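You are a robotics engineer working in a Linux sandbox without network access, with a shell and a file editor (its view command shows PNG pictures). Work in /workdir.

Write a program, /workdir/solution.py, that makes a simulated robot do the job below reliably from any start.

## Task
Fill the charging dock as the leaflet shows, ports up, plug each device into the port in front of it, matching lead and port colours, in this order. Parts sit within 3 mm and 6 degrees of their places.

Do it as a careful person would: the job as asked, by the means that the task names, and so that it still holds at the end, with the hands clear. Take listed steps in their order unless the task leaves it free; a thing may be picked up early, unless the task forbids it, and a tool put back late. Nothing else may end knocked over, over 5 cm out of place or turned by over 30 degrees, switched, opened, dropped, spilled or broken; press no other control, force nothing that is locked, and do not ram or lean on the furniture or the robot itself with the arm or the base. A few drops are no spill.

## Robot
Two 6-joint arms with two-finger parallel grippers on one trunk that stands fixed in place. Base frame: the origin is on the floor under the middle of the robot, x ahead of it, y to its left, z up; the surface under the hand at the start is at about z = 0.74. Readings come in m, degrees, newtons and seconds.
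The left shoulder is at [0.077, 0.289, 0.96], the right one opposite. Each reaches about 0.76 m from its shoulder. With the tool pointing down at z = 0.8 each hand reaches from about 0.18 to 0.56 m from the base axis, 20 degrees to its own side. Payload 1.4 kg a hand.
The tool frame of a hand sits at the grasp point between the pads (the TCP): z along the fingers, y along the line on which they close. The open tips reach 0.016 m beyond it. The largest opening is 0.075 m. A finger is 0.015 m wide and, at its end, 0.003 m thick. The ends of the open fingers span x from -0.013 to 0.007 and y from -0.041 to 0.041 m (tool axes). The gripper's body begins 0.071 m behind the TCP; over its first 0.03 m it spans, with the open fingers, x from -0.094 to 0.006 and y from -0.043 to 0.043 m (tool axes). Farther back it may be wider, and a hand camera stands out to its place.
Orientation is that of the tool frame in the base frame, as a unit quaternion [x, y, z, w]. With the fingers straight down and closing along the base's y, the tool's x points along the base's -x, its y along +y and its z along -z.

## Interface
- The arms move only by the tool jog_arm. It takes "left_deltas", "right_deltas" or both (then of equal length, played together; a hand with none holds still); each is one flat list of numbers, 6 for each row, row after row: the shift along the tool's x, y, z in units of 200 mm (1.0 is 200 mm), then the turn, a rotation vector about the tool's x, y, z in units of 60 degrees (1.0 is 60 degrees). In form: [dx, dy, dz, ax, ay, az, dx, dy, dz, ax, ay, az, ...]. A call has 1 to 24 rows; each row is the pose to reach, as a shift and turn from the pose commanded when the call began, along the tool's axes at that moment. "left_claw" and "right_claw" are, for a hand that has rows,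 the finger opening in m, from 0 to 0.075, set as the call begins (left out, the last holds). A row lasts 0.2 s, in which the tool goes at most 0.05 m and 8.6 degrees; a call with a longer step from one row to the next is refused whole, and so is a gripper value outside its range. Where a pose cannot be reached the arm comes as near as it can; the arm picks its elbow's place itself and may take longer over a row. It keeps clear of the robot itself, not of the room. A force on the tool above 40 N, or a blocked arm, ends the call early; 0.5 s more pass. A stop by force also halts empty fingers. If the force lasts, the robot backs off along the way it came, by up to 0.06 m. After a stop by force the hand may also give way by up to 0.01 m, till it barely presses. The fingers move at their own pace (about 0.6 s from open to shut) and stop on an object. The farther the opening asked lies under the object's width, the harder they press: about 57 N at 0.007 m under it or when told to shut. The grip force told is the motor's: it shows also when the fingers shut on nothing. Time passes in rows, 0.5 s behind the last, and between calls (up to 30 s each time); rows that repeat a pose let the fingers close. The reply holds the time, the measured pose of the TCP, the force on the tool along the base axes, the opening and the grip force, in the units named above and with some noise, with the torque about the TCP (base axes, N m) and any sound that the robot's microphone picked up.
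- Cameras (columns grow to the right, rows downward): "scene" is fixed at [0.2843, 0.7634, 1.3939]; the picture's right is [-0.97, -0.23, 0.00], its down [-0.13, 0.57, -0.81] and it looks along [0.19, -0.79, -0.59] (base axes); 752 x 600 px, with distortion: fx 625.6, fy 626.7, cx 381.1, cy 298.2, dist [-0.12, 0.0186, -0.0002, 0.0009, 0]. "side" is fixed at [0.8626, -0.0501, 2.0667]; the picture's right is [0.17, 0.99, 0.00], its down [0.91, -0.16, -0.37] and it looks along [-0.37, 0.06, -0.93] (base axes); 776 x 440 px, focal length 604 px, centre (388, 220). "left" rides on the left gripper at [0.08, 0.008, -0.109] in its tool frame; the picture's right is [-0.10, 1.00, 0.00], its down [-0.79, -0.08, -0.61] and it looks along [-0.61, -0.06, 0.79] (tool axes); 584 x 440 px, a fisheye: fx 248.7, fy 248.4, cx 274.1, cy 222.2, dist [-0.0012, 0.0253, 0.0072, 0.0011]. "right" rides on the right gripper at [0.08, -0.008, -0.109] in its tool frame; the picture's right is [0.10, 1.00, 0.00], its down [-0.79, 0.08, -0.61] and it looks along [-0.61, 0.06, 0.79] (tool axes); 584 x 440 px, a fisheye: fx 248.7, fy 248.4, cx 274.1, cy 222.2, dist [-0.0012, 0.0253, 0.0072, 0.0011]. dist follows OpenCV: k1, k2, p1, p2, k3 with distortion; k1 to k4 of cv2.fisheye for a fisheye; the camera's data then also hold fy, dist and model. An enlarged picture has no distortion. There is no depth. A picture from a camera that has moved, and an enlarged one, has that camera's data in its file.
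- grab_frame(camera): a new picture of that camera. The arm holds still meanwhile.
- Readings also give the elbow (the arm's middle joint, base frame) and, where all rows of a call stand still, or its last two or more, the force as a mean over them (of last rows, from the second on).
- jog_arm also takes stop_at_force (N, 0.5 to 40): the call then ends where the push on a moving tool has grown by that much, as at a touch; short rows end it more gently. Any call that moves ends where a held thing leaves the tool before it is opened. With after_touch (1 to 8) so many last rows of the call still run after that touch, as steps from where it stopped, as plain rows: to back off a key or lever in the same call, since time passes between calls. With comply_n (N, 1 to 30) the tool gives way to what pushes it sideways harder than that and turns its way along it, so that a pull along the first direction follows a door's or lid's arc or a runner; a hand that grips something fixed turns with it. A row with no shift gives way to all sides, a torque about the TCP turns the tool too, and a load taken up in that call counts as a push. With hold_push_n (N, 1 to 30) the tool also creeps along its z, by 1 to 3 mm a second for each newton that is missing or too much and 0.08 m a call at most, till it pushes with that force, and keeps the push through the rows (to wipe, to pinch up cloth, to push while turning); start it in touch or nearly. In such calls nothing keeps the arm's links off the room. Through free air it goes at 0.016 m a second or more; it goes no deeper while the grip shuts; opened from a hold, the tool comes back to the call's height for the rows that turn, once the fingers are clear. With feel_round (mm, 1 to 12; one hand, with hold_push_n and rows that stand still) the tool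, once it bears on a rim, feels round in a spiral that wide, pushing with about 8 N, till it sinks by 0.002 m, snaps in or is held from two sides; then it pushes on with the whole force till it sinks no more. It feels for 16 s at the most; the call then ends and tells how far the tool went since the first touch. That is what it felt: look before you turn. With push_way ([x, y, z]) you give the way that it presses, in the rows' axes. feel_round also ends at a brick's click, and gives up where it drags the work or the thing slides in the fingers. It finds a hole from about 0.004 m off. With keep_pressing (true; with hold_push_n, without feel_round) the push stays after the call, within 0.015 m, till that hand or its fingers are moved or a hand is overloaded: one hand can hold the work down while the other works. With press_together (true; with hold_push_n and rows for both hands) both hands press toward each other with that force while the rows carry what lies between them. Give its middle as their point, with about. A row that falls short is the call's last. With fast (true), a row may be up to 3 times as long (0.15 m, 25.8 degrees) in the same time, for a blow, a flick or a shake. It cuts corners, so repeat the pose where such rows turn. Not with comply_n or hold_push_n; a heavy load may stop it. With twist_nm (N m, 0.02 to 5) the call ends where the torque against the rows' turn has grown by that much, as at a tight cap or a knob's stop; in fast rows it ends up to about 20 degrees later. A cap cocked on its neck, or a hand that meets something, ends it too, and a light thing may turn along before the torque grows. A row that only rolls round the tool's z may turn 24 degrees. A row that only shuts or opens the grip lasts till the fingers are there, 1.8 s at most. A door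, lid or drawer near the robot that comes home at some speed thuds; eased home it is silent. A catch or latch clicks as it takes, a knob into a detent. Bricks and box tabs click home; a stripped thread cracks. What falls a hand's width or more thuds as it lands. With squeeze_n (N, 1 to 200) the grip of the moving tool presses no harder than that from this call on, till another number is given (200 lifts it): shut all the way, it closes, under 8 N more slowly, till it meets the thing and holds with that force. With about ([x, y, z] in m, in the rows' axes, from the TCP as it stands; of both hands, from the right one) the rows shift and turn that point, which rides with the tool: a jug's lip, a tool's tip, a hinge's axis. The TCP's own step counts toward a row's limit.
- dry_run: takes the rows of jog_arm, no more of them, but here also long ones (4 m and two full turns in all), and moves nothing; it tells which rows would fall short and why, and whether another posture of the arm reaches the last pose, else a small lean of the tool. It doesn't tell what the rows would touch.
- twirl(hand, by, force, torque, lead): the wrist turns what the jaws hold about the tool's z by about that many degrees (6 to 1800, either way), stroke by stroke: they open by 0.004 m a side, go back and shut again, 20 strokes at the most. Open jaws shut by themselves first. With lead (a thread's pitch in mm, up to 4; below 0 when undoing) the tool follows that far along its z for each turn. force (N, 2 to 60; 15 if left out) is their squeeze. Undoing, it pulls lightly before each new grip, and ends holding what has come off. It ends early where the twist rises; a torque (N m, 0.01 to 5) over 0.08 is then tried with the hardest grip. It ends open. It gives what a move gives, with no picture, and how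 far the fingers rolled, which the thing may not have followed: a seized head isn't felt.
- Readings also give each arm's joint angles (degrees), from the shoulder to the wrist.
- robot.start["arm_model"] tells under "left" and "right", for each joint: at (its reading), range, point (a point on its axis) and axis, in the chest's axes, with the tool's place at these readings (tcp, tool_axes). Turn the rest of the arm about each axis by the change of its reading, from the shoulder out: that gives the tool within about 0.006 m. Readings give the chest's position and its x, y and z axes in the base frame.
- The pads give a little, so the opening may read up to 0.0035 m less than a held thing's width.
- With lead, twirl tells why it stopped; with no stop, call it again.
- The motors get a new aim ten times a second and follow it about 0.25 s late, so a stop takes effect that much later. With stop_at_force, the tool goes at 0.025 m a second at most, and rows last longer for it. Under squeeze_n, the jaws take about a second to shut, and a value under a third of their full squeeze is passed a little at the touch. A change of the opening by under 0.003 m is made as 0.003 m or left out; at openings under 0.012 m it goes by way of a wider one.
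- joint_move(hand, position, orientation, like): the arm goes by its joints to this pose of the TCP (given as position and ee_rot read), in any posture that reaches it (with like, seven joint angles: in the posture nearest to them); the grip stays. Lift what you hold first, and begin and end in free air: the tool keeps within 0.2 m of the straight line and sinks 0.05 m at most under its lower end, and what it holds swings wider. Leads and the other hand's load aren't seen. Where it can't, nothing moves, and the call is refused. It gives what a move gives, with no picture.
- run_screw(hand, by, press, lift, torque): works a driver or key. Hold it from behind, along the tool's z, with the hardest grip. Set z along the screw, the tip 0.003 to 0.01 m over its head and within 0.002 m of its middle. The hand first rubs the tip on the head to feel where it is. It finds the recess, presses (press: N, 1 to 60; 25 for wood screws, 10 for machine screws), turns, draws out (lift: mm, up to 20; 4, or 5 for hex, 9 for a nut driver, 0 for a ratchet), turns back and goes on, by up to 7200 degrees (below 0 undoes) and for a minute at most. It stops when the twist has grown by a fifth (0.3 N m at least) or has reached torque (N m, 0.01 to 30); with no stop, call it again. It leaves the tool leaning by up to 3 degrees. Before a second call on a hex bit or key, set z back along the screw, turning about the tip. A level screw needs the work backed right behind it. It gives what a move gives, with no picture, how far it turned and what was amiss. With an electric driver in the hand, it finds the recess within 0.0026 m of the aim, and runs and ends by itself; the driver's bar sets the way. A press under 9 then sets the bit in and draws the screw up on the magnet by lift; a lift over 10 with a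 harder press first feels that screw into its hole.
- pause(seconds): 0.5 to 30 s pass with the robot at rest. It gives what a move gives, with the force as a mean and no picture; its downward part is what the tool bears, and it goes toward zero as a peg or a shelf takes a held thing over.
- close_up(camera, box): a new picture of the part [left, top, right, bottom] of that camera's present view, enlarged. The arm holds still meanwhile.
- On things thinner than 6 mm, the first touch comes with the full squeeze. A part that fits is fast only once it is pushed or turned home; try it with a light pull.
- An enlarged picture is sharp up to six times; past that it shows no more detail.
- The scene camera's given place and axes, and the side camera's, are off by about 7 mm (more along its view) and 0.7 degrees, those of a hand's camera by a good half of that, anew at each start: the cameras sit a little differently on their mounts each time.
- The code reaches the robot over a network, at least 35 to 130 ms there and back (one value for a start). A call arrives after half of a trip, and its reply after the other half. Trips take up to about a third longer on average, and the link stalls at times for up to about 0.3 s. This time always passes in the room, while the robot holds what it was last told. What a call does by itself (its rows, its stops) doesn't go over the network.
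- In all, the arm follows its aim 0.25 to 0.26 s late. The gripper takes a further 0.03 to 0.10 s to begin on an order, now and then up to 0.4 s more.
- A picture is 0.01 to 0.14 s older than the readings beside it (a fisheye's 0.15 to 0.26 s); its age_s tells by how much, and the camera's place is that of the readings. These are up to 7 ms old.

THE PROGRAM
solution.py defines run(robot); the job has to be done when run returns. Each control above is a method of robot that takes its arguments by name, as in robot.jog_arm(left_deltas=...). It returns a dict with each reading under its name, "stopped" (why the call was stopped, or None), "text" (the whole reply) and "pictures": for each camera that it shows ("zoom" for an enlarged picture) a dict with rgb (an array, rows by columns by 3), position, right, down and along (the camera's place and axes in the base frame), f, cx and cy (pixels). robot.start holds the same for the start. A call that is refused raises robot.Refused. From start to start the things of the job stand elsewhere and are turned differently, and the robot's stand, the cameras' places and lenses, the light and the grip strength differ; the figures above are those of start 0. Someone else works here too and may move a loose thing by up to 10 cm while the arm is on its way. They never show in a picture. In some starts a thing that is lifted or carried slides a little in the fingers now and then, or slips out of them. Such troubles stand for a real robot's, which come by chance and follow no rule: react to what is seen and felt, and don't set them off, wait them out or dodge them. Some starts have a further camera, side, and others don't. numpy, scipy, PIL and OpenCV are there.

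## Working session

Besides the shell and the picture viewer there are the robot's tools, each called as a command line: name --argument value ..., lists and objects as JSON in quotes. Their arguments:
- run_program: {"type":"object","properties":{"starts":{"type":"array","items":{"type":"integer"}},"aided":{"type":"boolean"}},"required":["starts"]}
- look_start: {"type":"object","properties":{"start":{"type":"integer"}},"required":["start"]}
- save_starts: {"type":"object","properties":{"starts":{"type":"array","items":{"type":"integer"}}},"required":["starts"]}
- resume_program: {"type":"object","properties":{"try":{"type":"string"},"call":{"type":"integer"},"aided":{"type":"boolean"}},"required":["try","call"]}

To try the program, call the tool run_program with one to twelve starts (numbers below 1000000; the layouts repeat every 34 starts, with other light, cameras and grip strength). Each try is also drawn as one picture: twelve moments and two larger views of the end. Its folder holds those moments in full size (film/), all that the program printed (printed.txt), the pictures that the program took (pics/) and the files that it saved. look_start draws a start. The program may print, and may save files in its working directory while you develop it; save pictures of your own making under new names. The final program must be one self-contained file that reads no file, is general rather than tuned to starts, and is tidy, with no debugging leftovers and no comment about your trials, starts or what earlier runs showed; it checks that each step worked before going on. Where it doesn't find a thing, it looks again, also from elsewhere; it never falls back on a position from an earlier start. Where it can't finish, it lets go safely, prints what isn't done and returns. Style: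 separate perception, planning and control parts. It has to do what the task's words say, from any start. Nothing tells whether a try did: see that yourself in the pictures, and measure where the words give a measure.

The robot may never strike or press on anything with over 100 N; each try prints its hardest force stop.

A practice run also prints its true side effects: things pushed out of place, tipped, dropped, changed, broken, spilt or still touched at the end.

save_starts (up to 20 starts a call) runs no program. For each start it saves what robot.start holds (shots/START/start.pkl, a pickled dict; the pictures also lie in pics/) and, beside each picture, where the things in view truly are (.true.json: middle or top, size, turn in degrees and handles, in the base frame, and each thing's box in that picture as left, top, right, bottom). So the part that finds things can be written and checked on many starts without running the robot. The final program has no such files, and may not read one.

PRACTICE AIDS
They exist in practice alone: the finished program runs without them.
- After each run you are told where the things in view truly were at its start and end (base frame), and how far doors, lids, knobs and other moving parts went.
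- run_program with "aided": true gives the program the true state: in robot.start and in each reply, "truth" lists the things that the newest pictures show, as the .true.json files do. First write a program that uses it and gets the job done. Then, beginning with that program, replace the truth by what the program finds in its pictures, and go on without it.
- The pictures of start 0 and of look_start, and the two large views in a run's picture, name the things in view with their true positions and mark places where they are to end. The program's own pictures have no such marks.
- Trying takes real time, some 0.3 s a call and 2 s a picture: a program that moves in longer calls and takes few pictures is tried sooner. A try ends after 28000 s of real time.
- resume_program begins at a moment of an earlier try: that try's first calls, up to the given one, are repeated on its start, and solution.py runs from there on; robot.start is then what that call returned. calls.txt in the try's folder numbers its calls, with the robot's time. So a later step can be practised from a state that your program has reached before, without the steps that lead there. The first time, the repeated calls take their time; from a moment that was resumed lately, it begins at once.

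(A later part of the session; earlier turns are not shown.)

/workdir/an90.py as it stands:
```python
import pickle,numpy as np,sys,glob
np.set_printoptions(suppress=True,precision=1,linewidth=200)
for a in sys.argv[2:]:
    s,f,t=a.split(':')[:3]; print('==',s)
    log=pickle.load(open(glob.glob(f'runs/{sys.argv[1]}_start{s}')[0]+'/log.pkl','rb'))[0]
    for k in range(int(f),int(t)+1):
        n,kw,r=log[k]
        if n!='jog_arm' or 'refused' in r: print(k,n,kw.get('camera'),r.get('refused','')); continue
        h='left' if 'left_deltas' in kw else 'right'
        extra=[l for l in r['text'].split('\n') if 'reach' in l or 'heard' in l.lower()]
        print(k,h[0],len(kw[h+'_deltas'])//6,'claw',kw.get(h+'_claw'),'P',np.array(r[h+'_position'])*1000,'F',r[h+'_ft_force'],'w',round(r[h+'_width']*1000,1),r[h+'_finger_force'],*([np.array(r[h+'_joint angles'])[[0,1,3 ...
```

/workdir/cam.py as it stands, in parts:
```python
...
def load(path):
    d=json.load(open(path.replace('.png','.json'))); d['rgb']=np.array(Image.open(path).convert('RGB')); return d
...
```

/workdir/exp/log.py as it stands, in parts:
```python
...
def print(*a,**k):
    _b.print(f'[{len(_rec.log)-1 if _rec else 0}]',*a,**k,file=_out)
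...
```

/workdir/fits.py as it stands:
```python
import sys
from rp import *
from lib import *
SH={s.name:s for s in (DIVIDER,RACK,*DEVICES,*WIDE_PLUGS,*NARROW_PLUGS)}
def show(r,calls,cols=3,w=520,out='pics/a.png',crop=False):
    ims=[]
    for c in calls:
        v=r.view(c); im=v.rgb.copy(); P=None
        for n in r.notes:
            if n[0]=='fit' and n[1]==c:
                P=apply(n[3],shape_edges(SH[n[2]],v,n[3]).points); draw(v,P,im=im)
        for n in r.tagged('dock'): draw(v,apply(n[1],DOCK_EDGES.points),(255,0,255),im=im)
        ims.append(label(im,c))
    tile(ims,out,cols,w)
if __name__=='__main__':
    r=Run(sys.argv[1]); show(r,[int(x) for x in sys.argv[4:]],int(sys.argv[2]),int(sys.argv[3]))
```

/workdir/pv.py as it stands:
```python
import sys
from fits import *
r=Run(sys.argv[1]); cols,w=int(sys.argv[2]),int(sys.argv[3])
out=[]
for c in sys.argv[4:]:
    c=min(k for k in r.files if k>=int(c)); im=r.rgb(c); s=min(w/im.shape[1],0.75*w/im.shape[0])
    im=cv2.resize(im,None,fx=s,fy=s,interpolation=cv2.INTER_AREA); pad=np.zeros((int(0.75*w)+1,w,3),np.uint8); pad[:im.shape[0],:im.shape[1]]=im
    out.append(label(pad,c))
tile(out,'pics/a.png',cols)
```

```bash
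cd /workdir && python3 pv.py 049_start100 5 300 1119 1147 1177 1200 1207 1212 1217 1222 1226 1229 1232 1234 1236 1238 1241; python3 an90.py 049 100:1222:1236 | grep -v close_up | cut -c1-100
```

```text
== 100
1223 r 12 claw None P [ 282.1 -382.5  934.1] F [0.8, -0.8, -0.7] w 12.9 0.0 
1225 r 20 claw None P [ 301.5 -309.1  945.2] F [-2.2, 0.2, 0.2] w 12.9 0.1 
1227 r 12 claw None P [ 289.9 -202.6  958.7] F [2.0, 1.9, 0.6] w 12.9 0.1 
1229 r 11 claw None P [ 311.4 -168.2  918.8] F [-2.6, -1.6, -1.1] w 12.9 0.0 
1231 r 18 claw None P [ 362.8 -334.5  851. ] F [-3.2, 1.5, 1.4] w 12.9 0.2 
1233 r 6 claw None P [ 263.3 -227.6  893.7] F [4.5, -0.2, -0.5] w 12.9 0.0 
1235 r 20 claw None P [ 231.7 -245.   930.8] F [1.1, -0.7, 0.5] w 12.9 0.0 
```

View /workdir/pics/a.png

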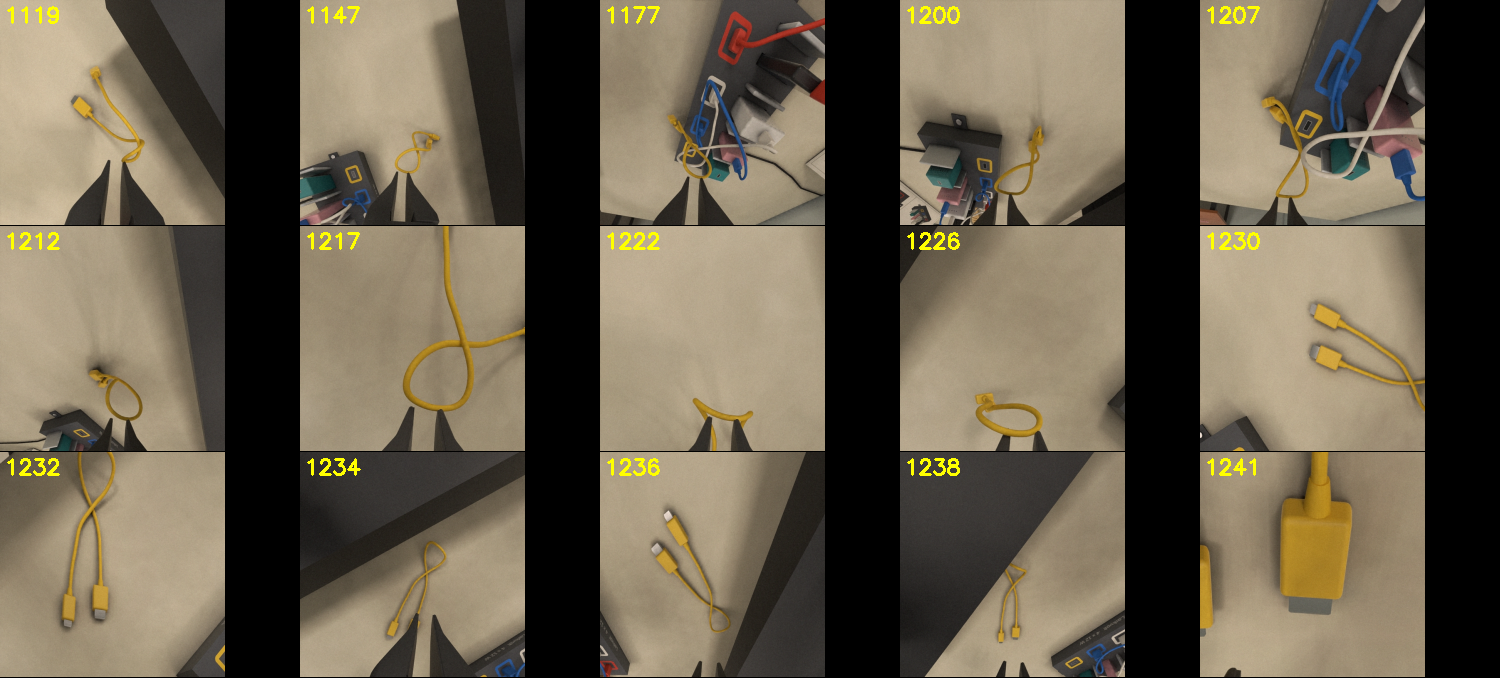

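```bash
cd /workdir && cat > an105.py <<'E'
import pickle,glob,re,numpy as np,collections
T=collections.defaultdict(lambda:[0,0]); mx=[]
for d in glob.glob('runs/04[89]_start*'):
    log=pickle.load(open(f'{d}/log.pkl','rb'))[0]
    for i,l in enumerate(log):
        c=l[1].get('right_claw')
        if c and 0.001<c<0.003:
            D=np.abs(np.array(l[1]['right_deltas']).reshape(-1,6)); q=l[2]['right_ee_rot']; tilt=np.degrees(np.arccos(2*(q[0]**2+q[1]**2)-1))
            st=bool(l[2]['stopped']); F=np.linalg.norm(log[i-1][2]['right_ft_force'])
            mx.append((st,D[:,:3].max()*200,D[:,3:].max()*60,tilt,F,log[i-1][2]['right_ft_force'][2]))
            k=(round(c*1000,1),int(tilt>35)); T[k][0]+=1; T[k][1]+=st
mx=np.array(mx); np.set_printoptions(precision=4,suppress=True)
for s in (0,1): print(s,np.percentile(mx[mx[:,0]==s],(0,50,100),axis=0)[:,1:])
print(dict(T))
E
python3 an105.py; grep -h -A25 "] RAKE" runs/0[2-4]*/out.txt | grep -E "RAKE|TUG|SETBACK" | cut -c1-80 | head -14; grep -l "] RAKE" runs/*/out.txt | wc -l
```

```text
0 [[ 0.      0.         nan  6.7572  4.6   ]
 [ 0.0017  0.0001     nan 11.3916 10.1   ]
 [ 0.0164  0.0024     nan 23.9186 23.5   ]]
1 [[ 0.      0.         nan  8.0287  7.    ]
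 [ 0.001   0.0001     nan 11.5173 10.    ]
 [ 0.0092  0.0012     nan 19.1481 18.6   ]]
{(1.7, 0): [36, 13], (1.7, 1): [21, 8], (2.0, 0): [40, 9], (2.0, 1): [17, 0]}
[763] RAKE 11 [ 588.22 -297.7   756.42] [  0.25 -30.     0.  ]
[818] TUG 32 [ 526.87 -332.79  756.42] [-15. -30.   0.] 0.18288854279256228
[684] RAKE 48 [ 753.59 -467.22  751.21] [-98.09  -8.65  59.62]
[718] TUG 27 [ 669.93 -447.92  755.2 ] [  0. -45.   0.] 0.18138074362961948
[633] RAKE 27 [ 593.5  -146.12  756.42] [ 16.08 -30.     0.  ]
[673] TUG 23 [ 581.61 -155.04  754.7 ] [ 60. -49.  -0.] 0.2500818520290521
[664] RAKE 38 [ 732.2  -442.92  755.1 ] [-68.04 -31.7   38.14]
[716] TUG 41 [ 672.21 -440.31  755.2 ] [-15. -45.  -0.] 0.17591576606034476
[534] RAKE 14 [ 678.09 -312.42  756.61] [ 47.76 -20.7  -22.21]
[605] TUG 35 [ 616.58 -344.64  755.73] [  0. -40.   0.] 0.1814140550328724
[650] RAKE 50 [ 758.16 -476.45  751.21] [-98.71  -8.65  59.62]
[703] TUG 28 [ 674.73 -452.56  755.2 ] [  0. -45.   0.] 0.1797205651232019
[550] RAKE 22 [ 594.51 -393.57  756.42] [ -9.94 -30.     0.  ]
[584] TUG 19 [ 426.62 -317.74  755.5 ] [-90.   0.   0.] 0.16348925310397538
10/workdir/an105.py:8: RuntimeWarning: invalid value encountered in arccos
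  D=np.abs(np.array(l[1]['right_deltas']).reshape(-1,6)); q=l[2]['right_ee_rot']; tilt=np.degrees(np.arccos(2*(q[0]**2+q[1]**2)-1))
```

```bash
cd /workdir && wc -l src/*.py && cat src/56_grip.py src/58_places.py
```

```text
   178 src/00_head.py
   139 src/10_parts.py
   293 src/20_view.py
    55 src/30_dock.py
    15 src/32_fingers.py
   136 src/34_search.py
    93 src/36_fit.py
    89 src/38_leads.py
   296 src/40_scene.py
    93 src/50_kin.py
    93 src/52_calib.py
   177 src/54_plan.py
   226 src/56_grip.py
   132 src/58_places.py
   173 src/70_arm.py
   475 src/72_eyes.py
   427 src/80_hands.py
   263 src/90_job.py
  3353 total


# ======================================================================
# Planning: grips and the way of a part to its goal
# ======================================================================

FINGERTIP = np.array([(-5, 0, 15.5), (6, 0, 15.5)]) * MM
HALF_TURNS = pose(rotation=turn(Z, np.array([0.0, 180.0])))
STAND_OFF = 35 * MM
GRIP_PLAYS, TAKING_PLAY, RELEASE_PLAY, CAGE_PLAY = (16 * MM, 7 * MM), 12 * MM, 7 * MM, 18 * MM
PINCH_OPENING, PINCH_WIDTH = 13 * MM, 1.7 * MM


@dataclass
class Grip:
    """The tool's pose in a part's frame, and the part's width between the pads."""
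    tool: np.ndarray
    width: float
    fee: float = 0.0

    def opening(self, play):
        return min(self.width + play, WIDE_OPEN)

    def rolls(self, shape, opening):
        """The grips that this one may have become on a plug, going by the opening: on its edges, its faces or two corners."""
        grips = []
        for across in (0, 90, 61, 119):
            tool = pose(rotation=turn(Z, wrap(across - heading(self.tool[:3, 1]), 180))) @ self.tool
            grips.append(Grip(tool, np.abs(turn(Z, across) @ X) @ shape.size).closed_at(tool))
        misfits = [abs(grip.width - 0.8 * MM - opening) for grip in grips]
        return [grip for grip, misfit in zip(grips, misfits) if misfit < min(misfits) + 0.1 * MM]

    def closed_at(self, tool):
        """The grip that results when the fingers close at another pose, and square the part up between them."""
        closing = unit(self.tool[:3, 1] * (1, 1, 0))
        pad = apply(tool, PAD)
        rotation = spin(np.cross(tool[:3, 1], closing)) @ tool[:3, :3]
        return replace(self, tool=pose(pad - closing * (pad @ closing) - rotation @ PAD, rotation))


def grip_heights(shape, tilt):
    """Where along a part the pads may sit. On a plug, they can leave one end free for the other hand."""
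    if not shape.is_plug:
        return [shape.size[2] - 14 * MM if abs(tilt) < 60 else shape.body.centre[2]]
    if abs(tilt) < 60:
        return shape.size[2] - np.array([11.5, 6, 3]) * MM
    if abs(tilt) > 140:
        return [shape.tip]
    return np.array([shape.tip, shape.size[2] - 2 * MM]) - 2 * MM * np.sign(tilt)


def grips_of(shape, standing):
    """Grips on a part's upper end and, if it doesn't stand, steep ones across it."""
    tilts = (10, 25, 40, 53) if shape.is_plug else (-45, -25, -12, 0, 10, 20, 30, 40, 53)
    tilts += () if standing else (-135, -112, -90, -68, 70, 90, 110, 127) + (-155, 155) * shape.is_plug
    grips = []
    for yaw, tilt in itertools.product((0, 90, 180, 270), tilts):
        rotation, forward, edgewise = hand_rotation(yaw, tilt), turn(Z, yaw) @ X * np.sign(tilt), yaw % 180 == 90
        for rank, height in enumerate(grip_heights(shape, tilt)):
            point = height * Z - rotation @ PAD
            if 42 < abs(tilt) < 140:
                beyond = np.max((point + FINGERTIP @ rotation.T) @ forward) - np.abs(forward) @ shape.size / 2 + 1.2 * MM
                point = point - max(beyond, 0) * forward
            fee = 1.5 * edgewise + 0.5 * (tilt < 0) + (abs(tilt - 15) / 50 + rank ** 2 / 2 if abs(tilt) < 60 else abs(abs(tilt) - 90) / 80)
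            grips.append(Grip(pose(point, rotation), shape.size[1 - edgewise], fee))
    return grips


def way_out(frames, tools):
    """The direction in which open fingers leave a part: backward if it stands, upward if it lies."""
    closing = tools[..., :3, 1]
    return np.where(np.abs(frames[..., 2, 2:3]) > 0.8, -tools[..., :3, 2], unit(Z - closing * closing[..., 2:]))


class Itinerary:
    """The cheapest chain of grips, and of up to `relays` stopovers, by which the arms bring a part to a goal."""

    MOVE_FEE, WINDING_FEE = 4.0, 0.0

    def __init__(self, part, goals, stopovers, relays, planners, obstacles):
        self.part, self.planners, self.obstacles = part, planners, obstacles
        self.places = goals + stopovers
        self.ways = list(itertools.product(range(len(planners)), grips_of(part.shape, part.standing)))
        self.fees = np.array([place.fee for place in self.places])
        self.to_go = np.where(np.arange(len(self.places)) < len(goals), self.fees, np.inf)
        self.known_efforts = np.full((len(self.ways), len(self.places)), np.nan)
        for _ in range(relays):
            for way, onward in enumerate([self.onward(way) for way in range(len(self.ways))]):
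                better = self.fees + onward < self.to_go
                self.to_go[better] = np.minimum(self.to_go[better], self.fees[better] + self.efforts(way, better) + onward)

    def efforts(self, way, chosen):
        """The efforts of one hand and grip at some of the places."""
        missing = np.flatnonzero(chosen & np.isnan(self.known_efforts[way]))
        if len(missing):
            self.known_efforts[way, missing] = self.efforts_at([self.places[k] for k in missing], *self.ways[way], RELEASE_PLAY).min(1)
        return self.known_efforts[way, chosen]

    def onward(self, way):
        """What is left to pay once the part is held by one hand and grip."""
        useful = np.isfinite(self.to_go)
        return self.MOVE_FEE + np.min(self.efforts(way, useful) + self.to_go[useful], initial=np.inf)

    def efforts_at(self, places, hand, grip, play):
        """How awkward a grip is at each place, either way round; infinite where it can't be done."""
        planner = self.planners[hand]
        frames = np.array([place.frame for place in places])[:, None] @ HALF_TURNS
        rises = np.array([place.depth + 25 * MM for place in places])[:, None, None] * Z
        tools = frames @ grip.tool
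        poses = np.array([tools, shifted(tools, rises), shifted(tools, STAND_OFF * way_out(frames, tools))])
        tilts = np.degrees(np.arccos(np.clip(-tools[..., 2, 2], -1, 1)))
        slack, hopeful = np.zeros(tilts.shape), (tilts < [[place.most_tilt] for place in places]) & (planner.chain.slack(tools) > -15)
        if hopeful.any():
            slack[hopeful] = planner.slack(poses[:, hopeful]).min(0)
        efforts, reached = np.full(slack.shape, np.inf), slack > 3
        if reached.any():
            room = planner.clearance(poses[:, reached].reshape(-1, 4, 4), self.obstacles, (grip.width, grip.opening(play)))
            room = np.maximum(room.reshape(3, -1).min(0), 0) / MM
            eyes = (tools[reached] @ planner.calibration.mount)[:, :3, 3]
            mouth_and_hand = np.array([frames[..., :3, 3] + rises - 22 * MM * Z, tools[..., :3, 3]])[:, reached]
            hidden = (1, 8) @ ~in_sight(eyes, mouth_and_hand, self.obstacles, 0.0)
            fees = grip.fee + hidden + np.maximum(tilts[reached] - 55, 0) / 9 + planner.reluctance(tools[reached])
            efforts[reached] = np.where(room > 0.3, fees + 8 / slack[reached] + 2 / (1 + room), np.inf)
        return efforts

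    def best_grip(self):
        """The cost of the whole way from where the part is, and the hand, grip and play to begin it with."""
        here, best = [Place(self.part.grip_frame, self.part.depth)], (np.inf, None, None, None)
        for (way, (hand, grip)), play in itertools.product(enumerate(self.ways), GRIP_PLAYS):
            costs = self.efforts_at(here, hand, grip, play)[0] + 12 * MM / play
            if costs.min() + self.MOVE_FEE < best[0] and costs.min() + self.onward(way) < best[0]:
                best = costs.min() + self.onward(way), hand, Grip(HALF_TURNS[costs.argmin()] @ grip.tool, grip.width), play
        return best

    def winding(self, hand, start, tools):
        """A fee for turning the joints far from a pose, which winds a cord round the hand."""
        chain = self.planners[hand].chain
        return self.WINDING_FEE * np.sum(((chain.solve(tools)[0] - chain.solve(start)[0]) / 130) ** 2, -1)

    def best_place(self, hand, grip, tool):
        """The cost of the rest of the way from a tool pose with the part held in some grip, the next place, and its pose there."""
        touching = [place if place.depth else Place(shifted(place.frame, 4 * MM * Z)) for place in self.places]
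        frames = np.array([place.frame for place in self.places])[:, None] @ HALF_TURNS
        costs = self.efforts_at(touching, hand, grip, RELEASE_PLAY) + self.winding(hand, tool, frames @ grip.tool)
        costs += np.minimum(self.to_go, 100 + self.fees)[:, None]
        index, half_turn = np.unravel_index(costs.argmin(), costs.shape)
        return costs.min(), self.places[index], frames[index, half_turn]


DIRECTIONS = turn(Z, 137.5 * np.arange(800)) @ turn(X, np.degrees(np.arccos(np.linspace(-1, 1, 800)))) @ Z


def extents(grip, play):
    """Where, along each direction, the pieces of a gripping hand begin and where they end."""
    sections = [np.vstack(finger_section(z, grip.opening(play))) for z in FINGER_Z]
    bulky = [np.vstack(sections[:3]), PALM.corners] + [solid.corners for solid in WRIST_SOLIDS]
    pieces = [np.vstack(sections[2:])] + [1.15 * corners - 0.15 * corners.mean(0) for corners in bulky]
    heights = [apply(grip.tool, corners) @ DIRECTIONS.T for corners in pieces]
    return np.array([(piece.min(0), piece.max(0)) for piece in heights], np.float32).swapaxes(0, 1)


def room_between(beginnings, giving):
    """How far a taking hand, given by where its pieces begin, stays from the hand that lets go."""
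    return np.min([(beginnings - end).max(-1).min(-1) for end in extents(giving, RELEASE_PLAY)[1]], 0)


class Passing(Itinerary):
    """The cheapest chain of grips by which a plug goes from hand to hand, up to `relays` times, and on to a goal."""

    WINDING_FEE = 1.0

    def __init__(self, part, goals, meetings, relays, planners, obstacles):
        super().__init__(part, goals, [], 0, planners, obstacles)
        self.meetings, self.tolls = np.array([place.frame for place in meetings]), np.array([place.fee for place in meetings])
        self.hands = np.array([hand for hand, _ in self.ways])
        self.beginnings = np.array([extents(grip, TAKING_PLAY)[0] for _, grip in self.ways])
        self.strains, self.flanks = np.swapaxes([self.at_meetings(*way) for way in self.ways], 0, 1)
        self.rests = self.directs = np.array([Itinerary.onward(self, way) for way in range(len(self.ways))])
        passes = (self.passes(*way, *meeting) for way, *meeting in zip(self.ways, self.strains, self.flanks))
        fewest = np.array([np.sort(np.partition(costs, 2)[:, :3]) for costs in passes])
        for _ in range(relays):
            self.rests = np.minimum(self.rests, np.min(np.minimum(fewest[..., 2], fewest[..., 0] + 5) + self.rests, 1))

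    def onward(self, way):
        return self.rests[way]

    def at_meetings(self, hand, grip, least_slack=8):
        """How awkward a hand and grip are at each meeting, and how far the wrist keeps to its own side there."""
        planner, tools = self.planners[hand], self.meetings @ grip.tool
        flanks = planner.chain.side * ((tools @ planner.chain.crossing)[:, 1] - tools[:, 1, 3])
        strains = np.full(len(tools), np.inf)
        hopeful = (flanks > 0) & (tools[:, 2, 2] < 0.3) & (planner.chain.slack(tools) > 0)
        if hopeful.any():
            tools = tools[hopeful]
            slack = np.minimum(planner.slack(tools), planner.slack(tools @ pose(-STAND_OFF * Z)) + 2)
            usable = (slack > least_slack) & (planner.clearance(tools, self.obstacles, grip.width) > Planner.MARGIN)
            strains[hopeful] = np.where(usable, 15 / slack + 4 * np.maximum(tools[:, 2, 2], 0) + planner.reluctance(tools) / 3, np.inf)
        return strains, flanks

    def passes(self, hand, grip, strains, flanks, least_room=2):
        """The cost of passing the plug from a hand and grip to each way, at each meeting."""
        others, fees = self.hands != hand, np.full(len(self.ways), np.inf)
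        room = room_between(self.beginnings[others], grip) / MM
        fees[others] = np.where(room > least_room, self.MOVE_FEE + 8 / np.maximum(room, 1), np.inf)
        return fees[:, None] + strains + self.tolls + np.where(flanks + self.flanks > 0.17, self.strains, np.inf)

    def deepened(self, way, giving):
        """A way's grip, farther onto the plug as long as there is room and no other hand has to take over from it."""
        grip = self.ways[way][1]
        for deeper in (replace(grip, tool=grip.tool @ pose(advance * MM * Z)) for advance in (3, 2, 1)):
            if self.rests[way] == self.directs[way] and room_between(extents(deeper, TAKING_PLAY)[0], giving) > 3 * MM:
                return deeper
        return grip

    def best_place(self, hand, grip, tool):
        """As a grip never turns out quite as planned, this puts up with less room than the plan did."""
        costs = self.passes(hand, grip, *self.at_meetings(hand, grip, 4), -0.5) + self.rests[:, None] - self.MOVE_FEE
        costs += self.winding(hand, tool, self.meetings @ grip.tool)
        direct = super().best_place(hand, grip, tool)
        for way, meeting in zip(*np.unravel_index(np.argsort(costs, None)[:min(np.sum(costs < direct[0]), 200)], costs.shape)):
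            frame, taking = self.meetings[meeting], self.ways[way][1]
            arms = (self.planners[hand], frame @ grip.tool), (self.planners[1 - hand], frame @ taking.tool)
            if all(planner.clearance(tool[None], other.solids(other_tool, 0.0)[:6], 0.0)[0] > Planner.MARGIN
                   for (planner, tool), (other, other_tool) in (arms, arms[::-1])):
                return costs[way, meeting], Place(frame, taking=self.deepened(way, grip)), frame
        return direct


def table_places(part, stances, spots, yaws):
    """Places where a part rests on the table."""
    return [Place(frame, fee=1.0) for stance in stances for spot in spots for frame in resting(part.shape, stance, spot, yaws)]


def spots_near(scene, part, point, count):
    """The free spots, handy for the arms, that are nearest to a point and have room for a part."""
    spots = scene.free_spots(part, part.shape.size[0 if part.standing else 2] / 2 + 14 * MM)
    spots = spots[(spots[:, 0] > 0.24) & (spots[:, 0] < 0.56) & (np.abs(spots[:, 1]) < 0.46)]
    return spots[np.argsort(np.linalg.norm(spots[:, :2] - point, axis=1))[:2 * count:2]]


def meetings(lead, count):
    """Places in the air, near a lead's port, at which a plug can change hands: best with its tail toward the rest of the lead."""
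    port = lead.port.frame[:3, 3]
    spot = port + 0.15 * unit(((0.3, 0, 0) - port) * (1, 1, 0))
    spot = np.array([max(spot[0], 0.32), spot[1], 0.93])
    homeward = unit((lead.waiting_spot if len(lead.loose_plugs) > 1 else port) - spot)
    rotations = Rotation.random(count, random_state=0).as_matrix()
    return [Place(frame, fee=1.5 * max(-frame[:3, 2] @ homeward, 0) ** 2) for frame in pose(spot, rotations[rotations[:, 2, 2] > -0.3])]


def stopovers(scene, part, goals):
    """Places where a part can wait for another grip."""
    shape, places = part.shape, scene.room_in_rack(part.shape)
    if shape is DIVIDER:
        places += scene.empty(scene.slots)
    elif shape in DEVICES[1:]:
        places = table_places(part, STANDING, spots_near(scene, part, (0.34, 0), 45), np.arange(0, 180, 45.0))
    if not part.standing:
        places += table_places(part, LYING[shape is DIVIDER:], spots_near(scene, part, (0.34, 0), 40)[::4], np.arange(0, 360, 30.0))
    return [place for place in places if place not in goals]


def itinerary(scene, part, goals, relays, planners, obstacles):
    """A part's way to some goals, with up to `relays` changes of grip: a plug changes hands, anything else is set down."""
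    if relays and part.shape.is_plug:
        return Passing(part, goals, meetings(scene.lead_of(part), 1500 if relays < 3 else 6000), relays, planners, obstacles)
    return Itinerary(part, goals, stopovers(scene, part, goals) if relays else [], relays, planners, obstacles)


def aside_places(scene, part, points):
    """Places on the table where a device stands well away from some points."""
    spots = spots_near(scene, part, (0.34, 0.3), 200)
    away = np.linalg.norm(spots[:, None, :2] - np.array(points)[:, :2], axis=-1).min(1)
    return table_places(part, STANDING, spots[away > min(0.24, away.max() - 0.04)][:30], np.arange(0, 180, 45.0))


def lay_bys(scene, plug, grip):
    """Places to leave a held plug: best flat on the table by its lead's waiting spot, with its tail toward the port."""
    lead, places = scene.lead_of(plug), []
    stances = [*LYING, hand_rotation(0, 15) @ grip.tool[:3, :3].T]
    for place in table_places(plug, stances, spots_near(scene, plug, lead.lay_by[:2], 6), np.arange(0, 360, 30.0)):
        tail, tip = place.frame[:3, 2:].T
        fee = 2 * tail @ lead.outward + 3 * abs(tail[2]) + np.linalg.norm(tip - lead.lay_by) / 0.03
        places += [Place(shifted(place.frame, (plug.shape.tip * max(tail[2], 0) + drop * MM) * Z), fee=fee + drop / 4) for drop in (0, 10, 20)]
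    return places


def cage(scene, plug, planners):
    """The hand, and its grip, whose open fingers get most easily to either side of a seated plug across the device; or None."""
    plan = Itinerary(plug, [plug.place], [], 0, planners, scene.solids(plug))
    ways = [(hand, grip) for hand, grip in plan.ways if grip.width == plug.shape.size[1]]
    efforts = np.array([plan.efforts_at([Place(plug.frame, plug.depth)], *way, CAGE_PLAY)[0, 0] for way in ways])
    return ways[efforts.argmin()] if np.isfinite(efforts.min()) else None


def hoisting(lead, planner, tool):
    """Tool poses that lift a lead by its wide plug till it hangs free, and lower its other end onto the waiting spot."""
    yaws, tilts, _ = lattice(range(-180, 180, 15), range(0, 91, 10), [0]).T
    for spot, height in ((lead.port.frame[:3, 3] - 0.04 * X, 1.17), (lead.waiting_spot, 1.17), (lead.lay_by, 0.97)):
        tools = pose((max(spot[0], 0.27), spot[1], height), hand_rotation(yaws, tilts))
        tool = tools[np.argmin(apart(tool, tools)[1] + 30 * np.maximum(8 - planner.slack(tools), 0))]
        yield tool


def ways_to_lay(scene, lead, planner, load, tilt, splay):
    """Free ways to lay a hanging lead down toward its port, so that its plugs trail out to the waiting spot.

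    The hand keeps its `tilt` if it can, and the angle `splay` that it had to the plugs when the lead still lay.
    """
    paid_out, solids = np.arange(-0.035, load.hanging + 0.02, 8 * MM)[:, None], scene.solids(*lead.loose_plugs)
    options = np.array(list(itertools.product((0, 0.03, 0.06, 0.09), range(-75, 76, 25), (0, -20, 20, -40), (0, 1), (0.02, 0.05))))
    for inset, skew, lean, mirrored, low in options[np.argsort(np.abs(options) @ (60, 0.04, 0.05, 0.3, 20))]:
        rotation = hand_rotation(heading(lead.outward) + (splay if mirrored else -splay) + skew, tilt + lean)
        course = np.maximum(load.hanging - paid_out, low) * Z + (0.03 - inset - np.maximum(paid_out, 0)) * lead.outward
        tools = pose(lead.waiting_spot + course - rotation @ FINGERTIP.mean(0), rotation)
        if (planner.slack(tools[::-3]).min() > 3 and planner.slack(tools[0]) > 3
                and planner.clearance(tools[:1], solids, PINCH_OPENING, load)[0] > 5 * MM
                and planner.clearance(tools[::-3], solids, PINCH_OPENING).min() > 8 * MM):
            yield tools


def touching(spots, rotations):
    """Tool poses in which the lowest corner of the shut fingertips touches the table at some spots."""
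    corners = np.vstack([FINGERTIP + 3 * MM * Y, FINGERTIP - 3 * MM * Y]) @ rotations.swapaxes(1, 2)
    weights = corners[..., 2:] < corners[..., 2:].min(1, keepdims=True) + 0.1 * MM
    return pose(spots * (1, 1, 0) + TABLE_Z * Z - np.sum(weights * corners, 1) / weights.sum(1), rotations)


def tugs(scene, lead, planner, points, yaws):
    """Ways to take a lead by its cord and lay it down anew, the best first: pinch, lift, load and laying."""
    nearest, tether = lead.distance_to_tips(points), lead.tether()
    index, half_turn, tilt = lattice(range(len(points)), (0, 180), (-15, 0, 15, 30, 40, 45, 49)).astype(int).T
    tools = touching(points[index], hand_rotation(yaws[index] + half_turn, tilt))
    hanging = LEAD_LENGTH - nearest[index] - 0.015 if tether is None else nearest[index] + 0.01
    outward = (points[index] - planner.chain.root) * (1, 1, 0)
    handy = unit(outward) * np.clip(np.linalg.norm(outward, axis=1, keepdims=True), 0.24, 0.57)
    lifted = shifted(tools, handy - outward + (hanging[:, None] + 0.035) * Z)
    slack = np.minimum(planner.slack(tools), planner.slack(lifted))
    room = planner.clearance(shifted(tools, 6 * MM * Z), scene.solids(), PINCH_OPENING)
    splays = heading(lead.tips.mean(0) - points[index]) - yaws[index] - half_turn
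    costs = (hanging + 0.02 * np.abs(np.cos(np.radians(splays))) if tether is None else np.abs(hanging - 0.08)) / 0.02
    costs = np.where((slack > 3) & (room > 4 * MM), costs + np.abs(tilt) / 40 + 8 / np.maximum(slack, 1), np.inf)
    for k in np.argsort(costs)[:min(np.isfinite(costs).sum(), 12)]:
        load = replace(NO_LOAD, hanging=hanging[k], tether=tether, leash=LEAD_LENGTH - 0.05 - hanging[k])
        yield from ((tools[k], lifted[k], load, laying) for laying in ways_to_lay(scene, lead, planner, load, tilt[k], splays[k]))


def rakes(scene, lead, planner, points, yaws):
    """Strokes of the shut fingers that draw a far cord closer, the best first."""
    index, roll, tilt = lattice(range(len(points)), (0, -45, 45, -80, 80), (30, 40, 48, 55, 60)).astype(int).T
    outward = unit((points[index] - planner.chain.root) * (1, 1, 0))
    bearings = heading(outward)
    tools = touching(points[index] + 0.013 * outward, hand_rotation(bearings, tilt) @ turn(Z, roll))
    usable = (np.abs(wrap(yaws[index] - bearings, 180)) > 45) & (planner.slack(tools) > 3) & (points[index, 0] > 0.55)
    for k in np.argsort(tilt / 20 + np.abs(roll) / 90 - lead.distance_to_tips(points)[index] / 0.025):
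        stroke = shifted(tools[k], -np.arange(0, 0.085, 0.005)[:, None] * outward[k])
        if usable[k] and planner.clearance(shifted(stroke, 6 * MM * Z), scene.solids(*scene.plugs), 0.0).min() > 4 * MM:
            yield stroke
```

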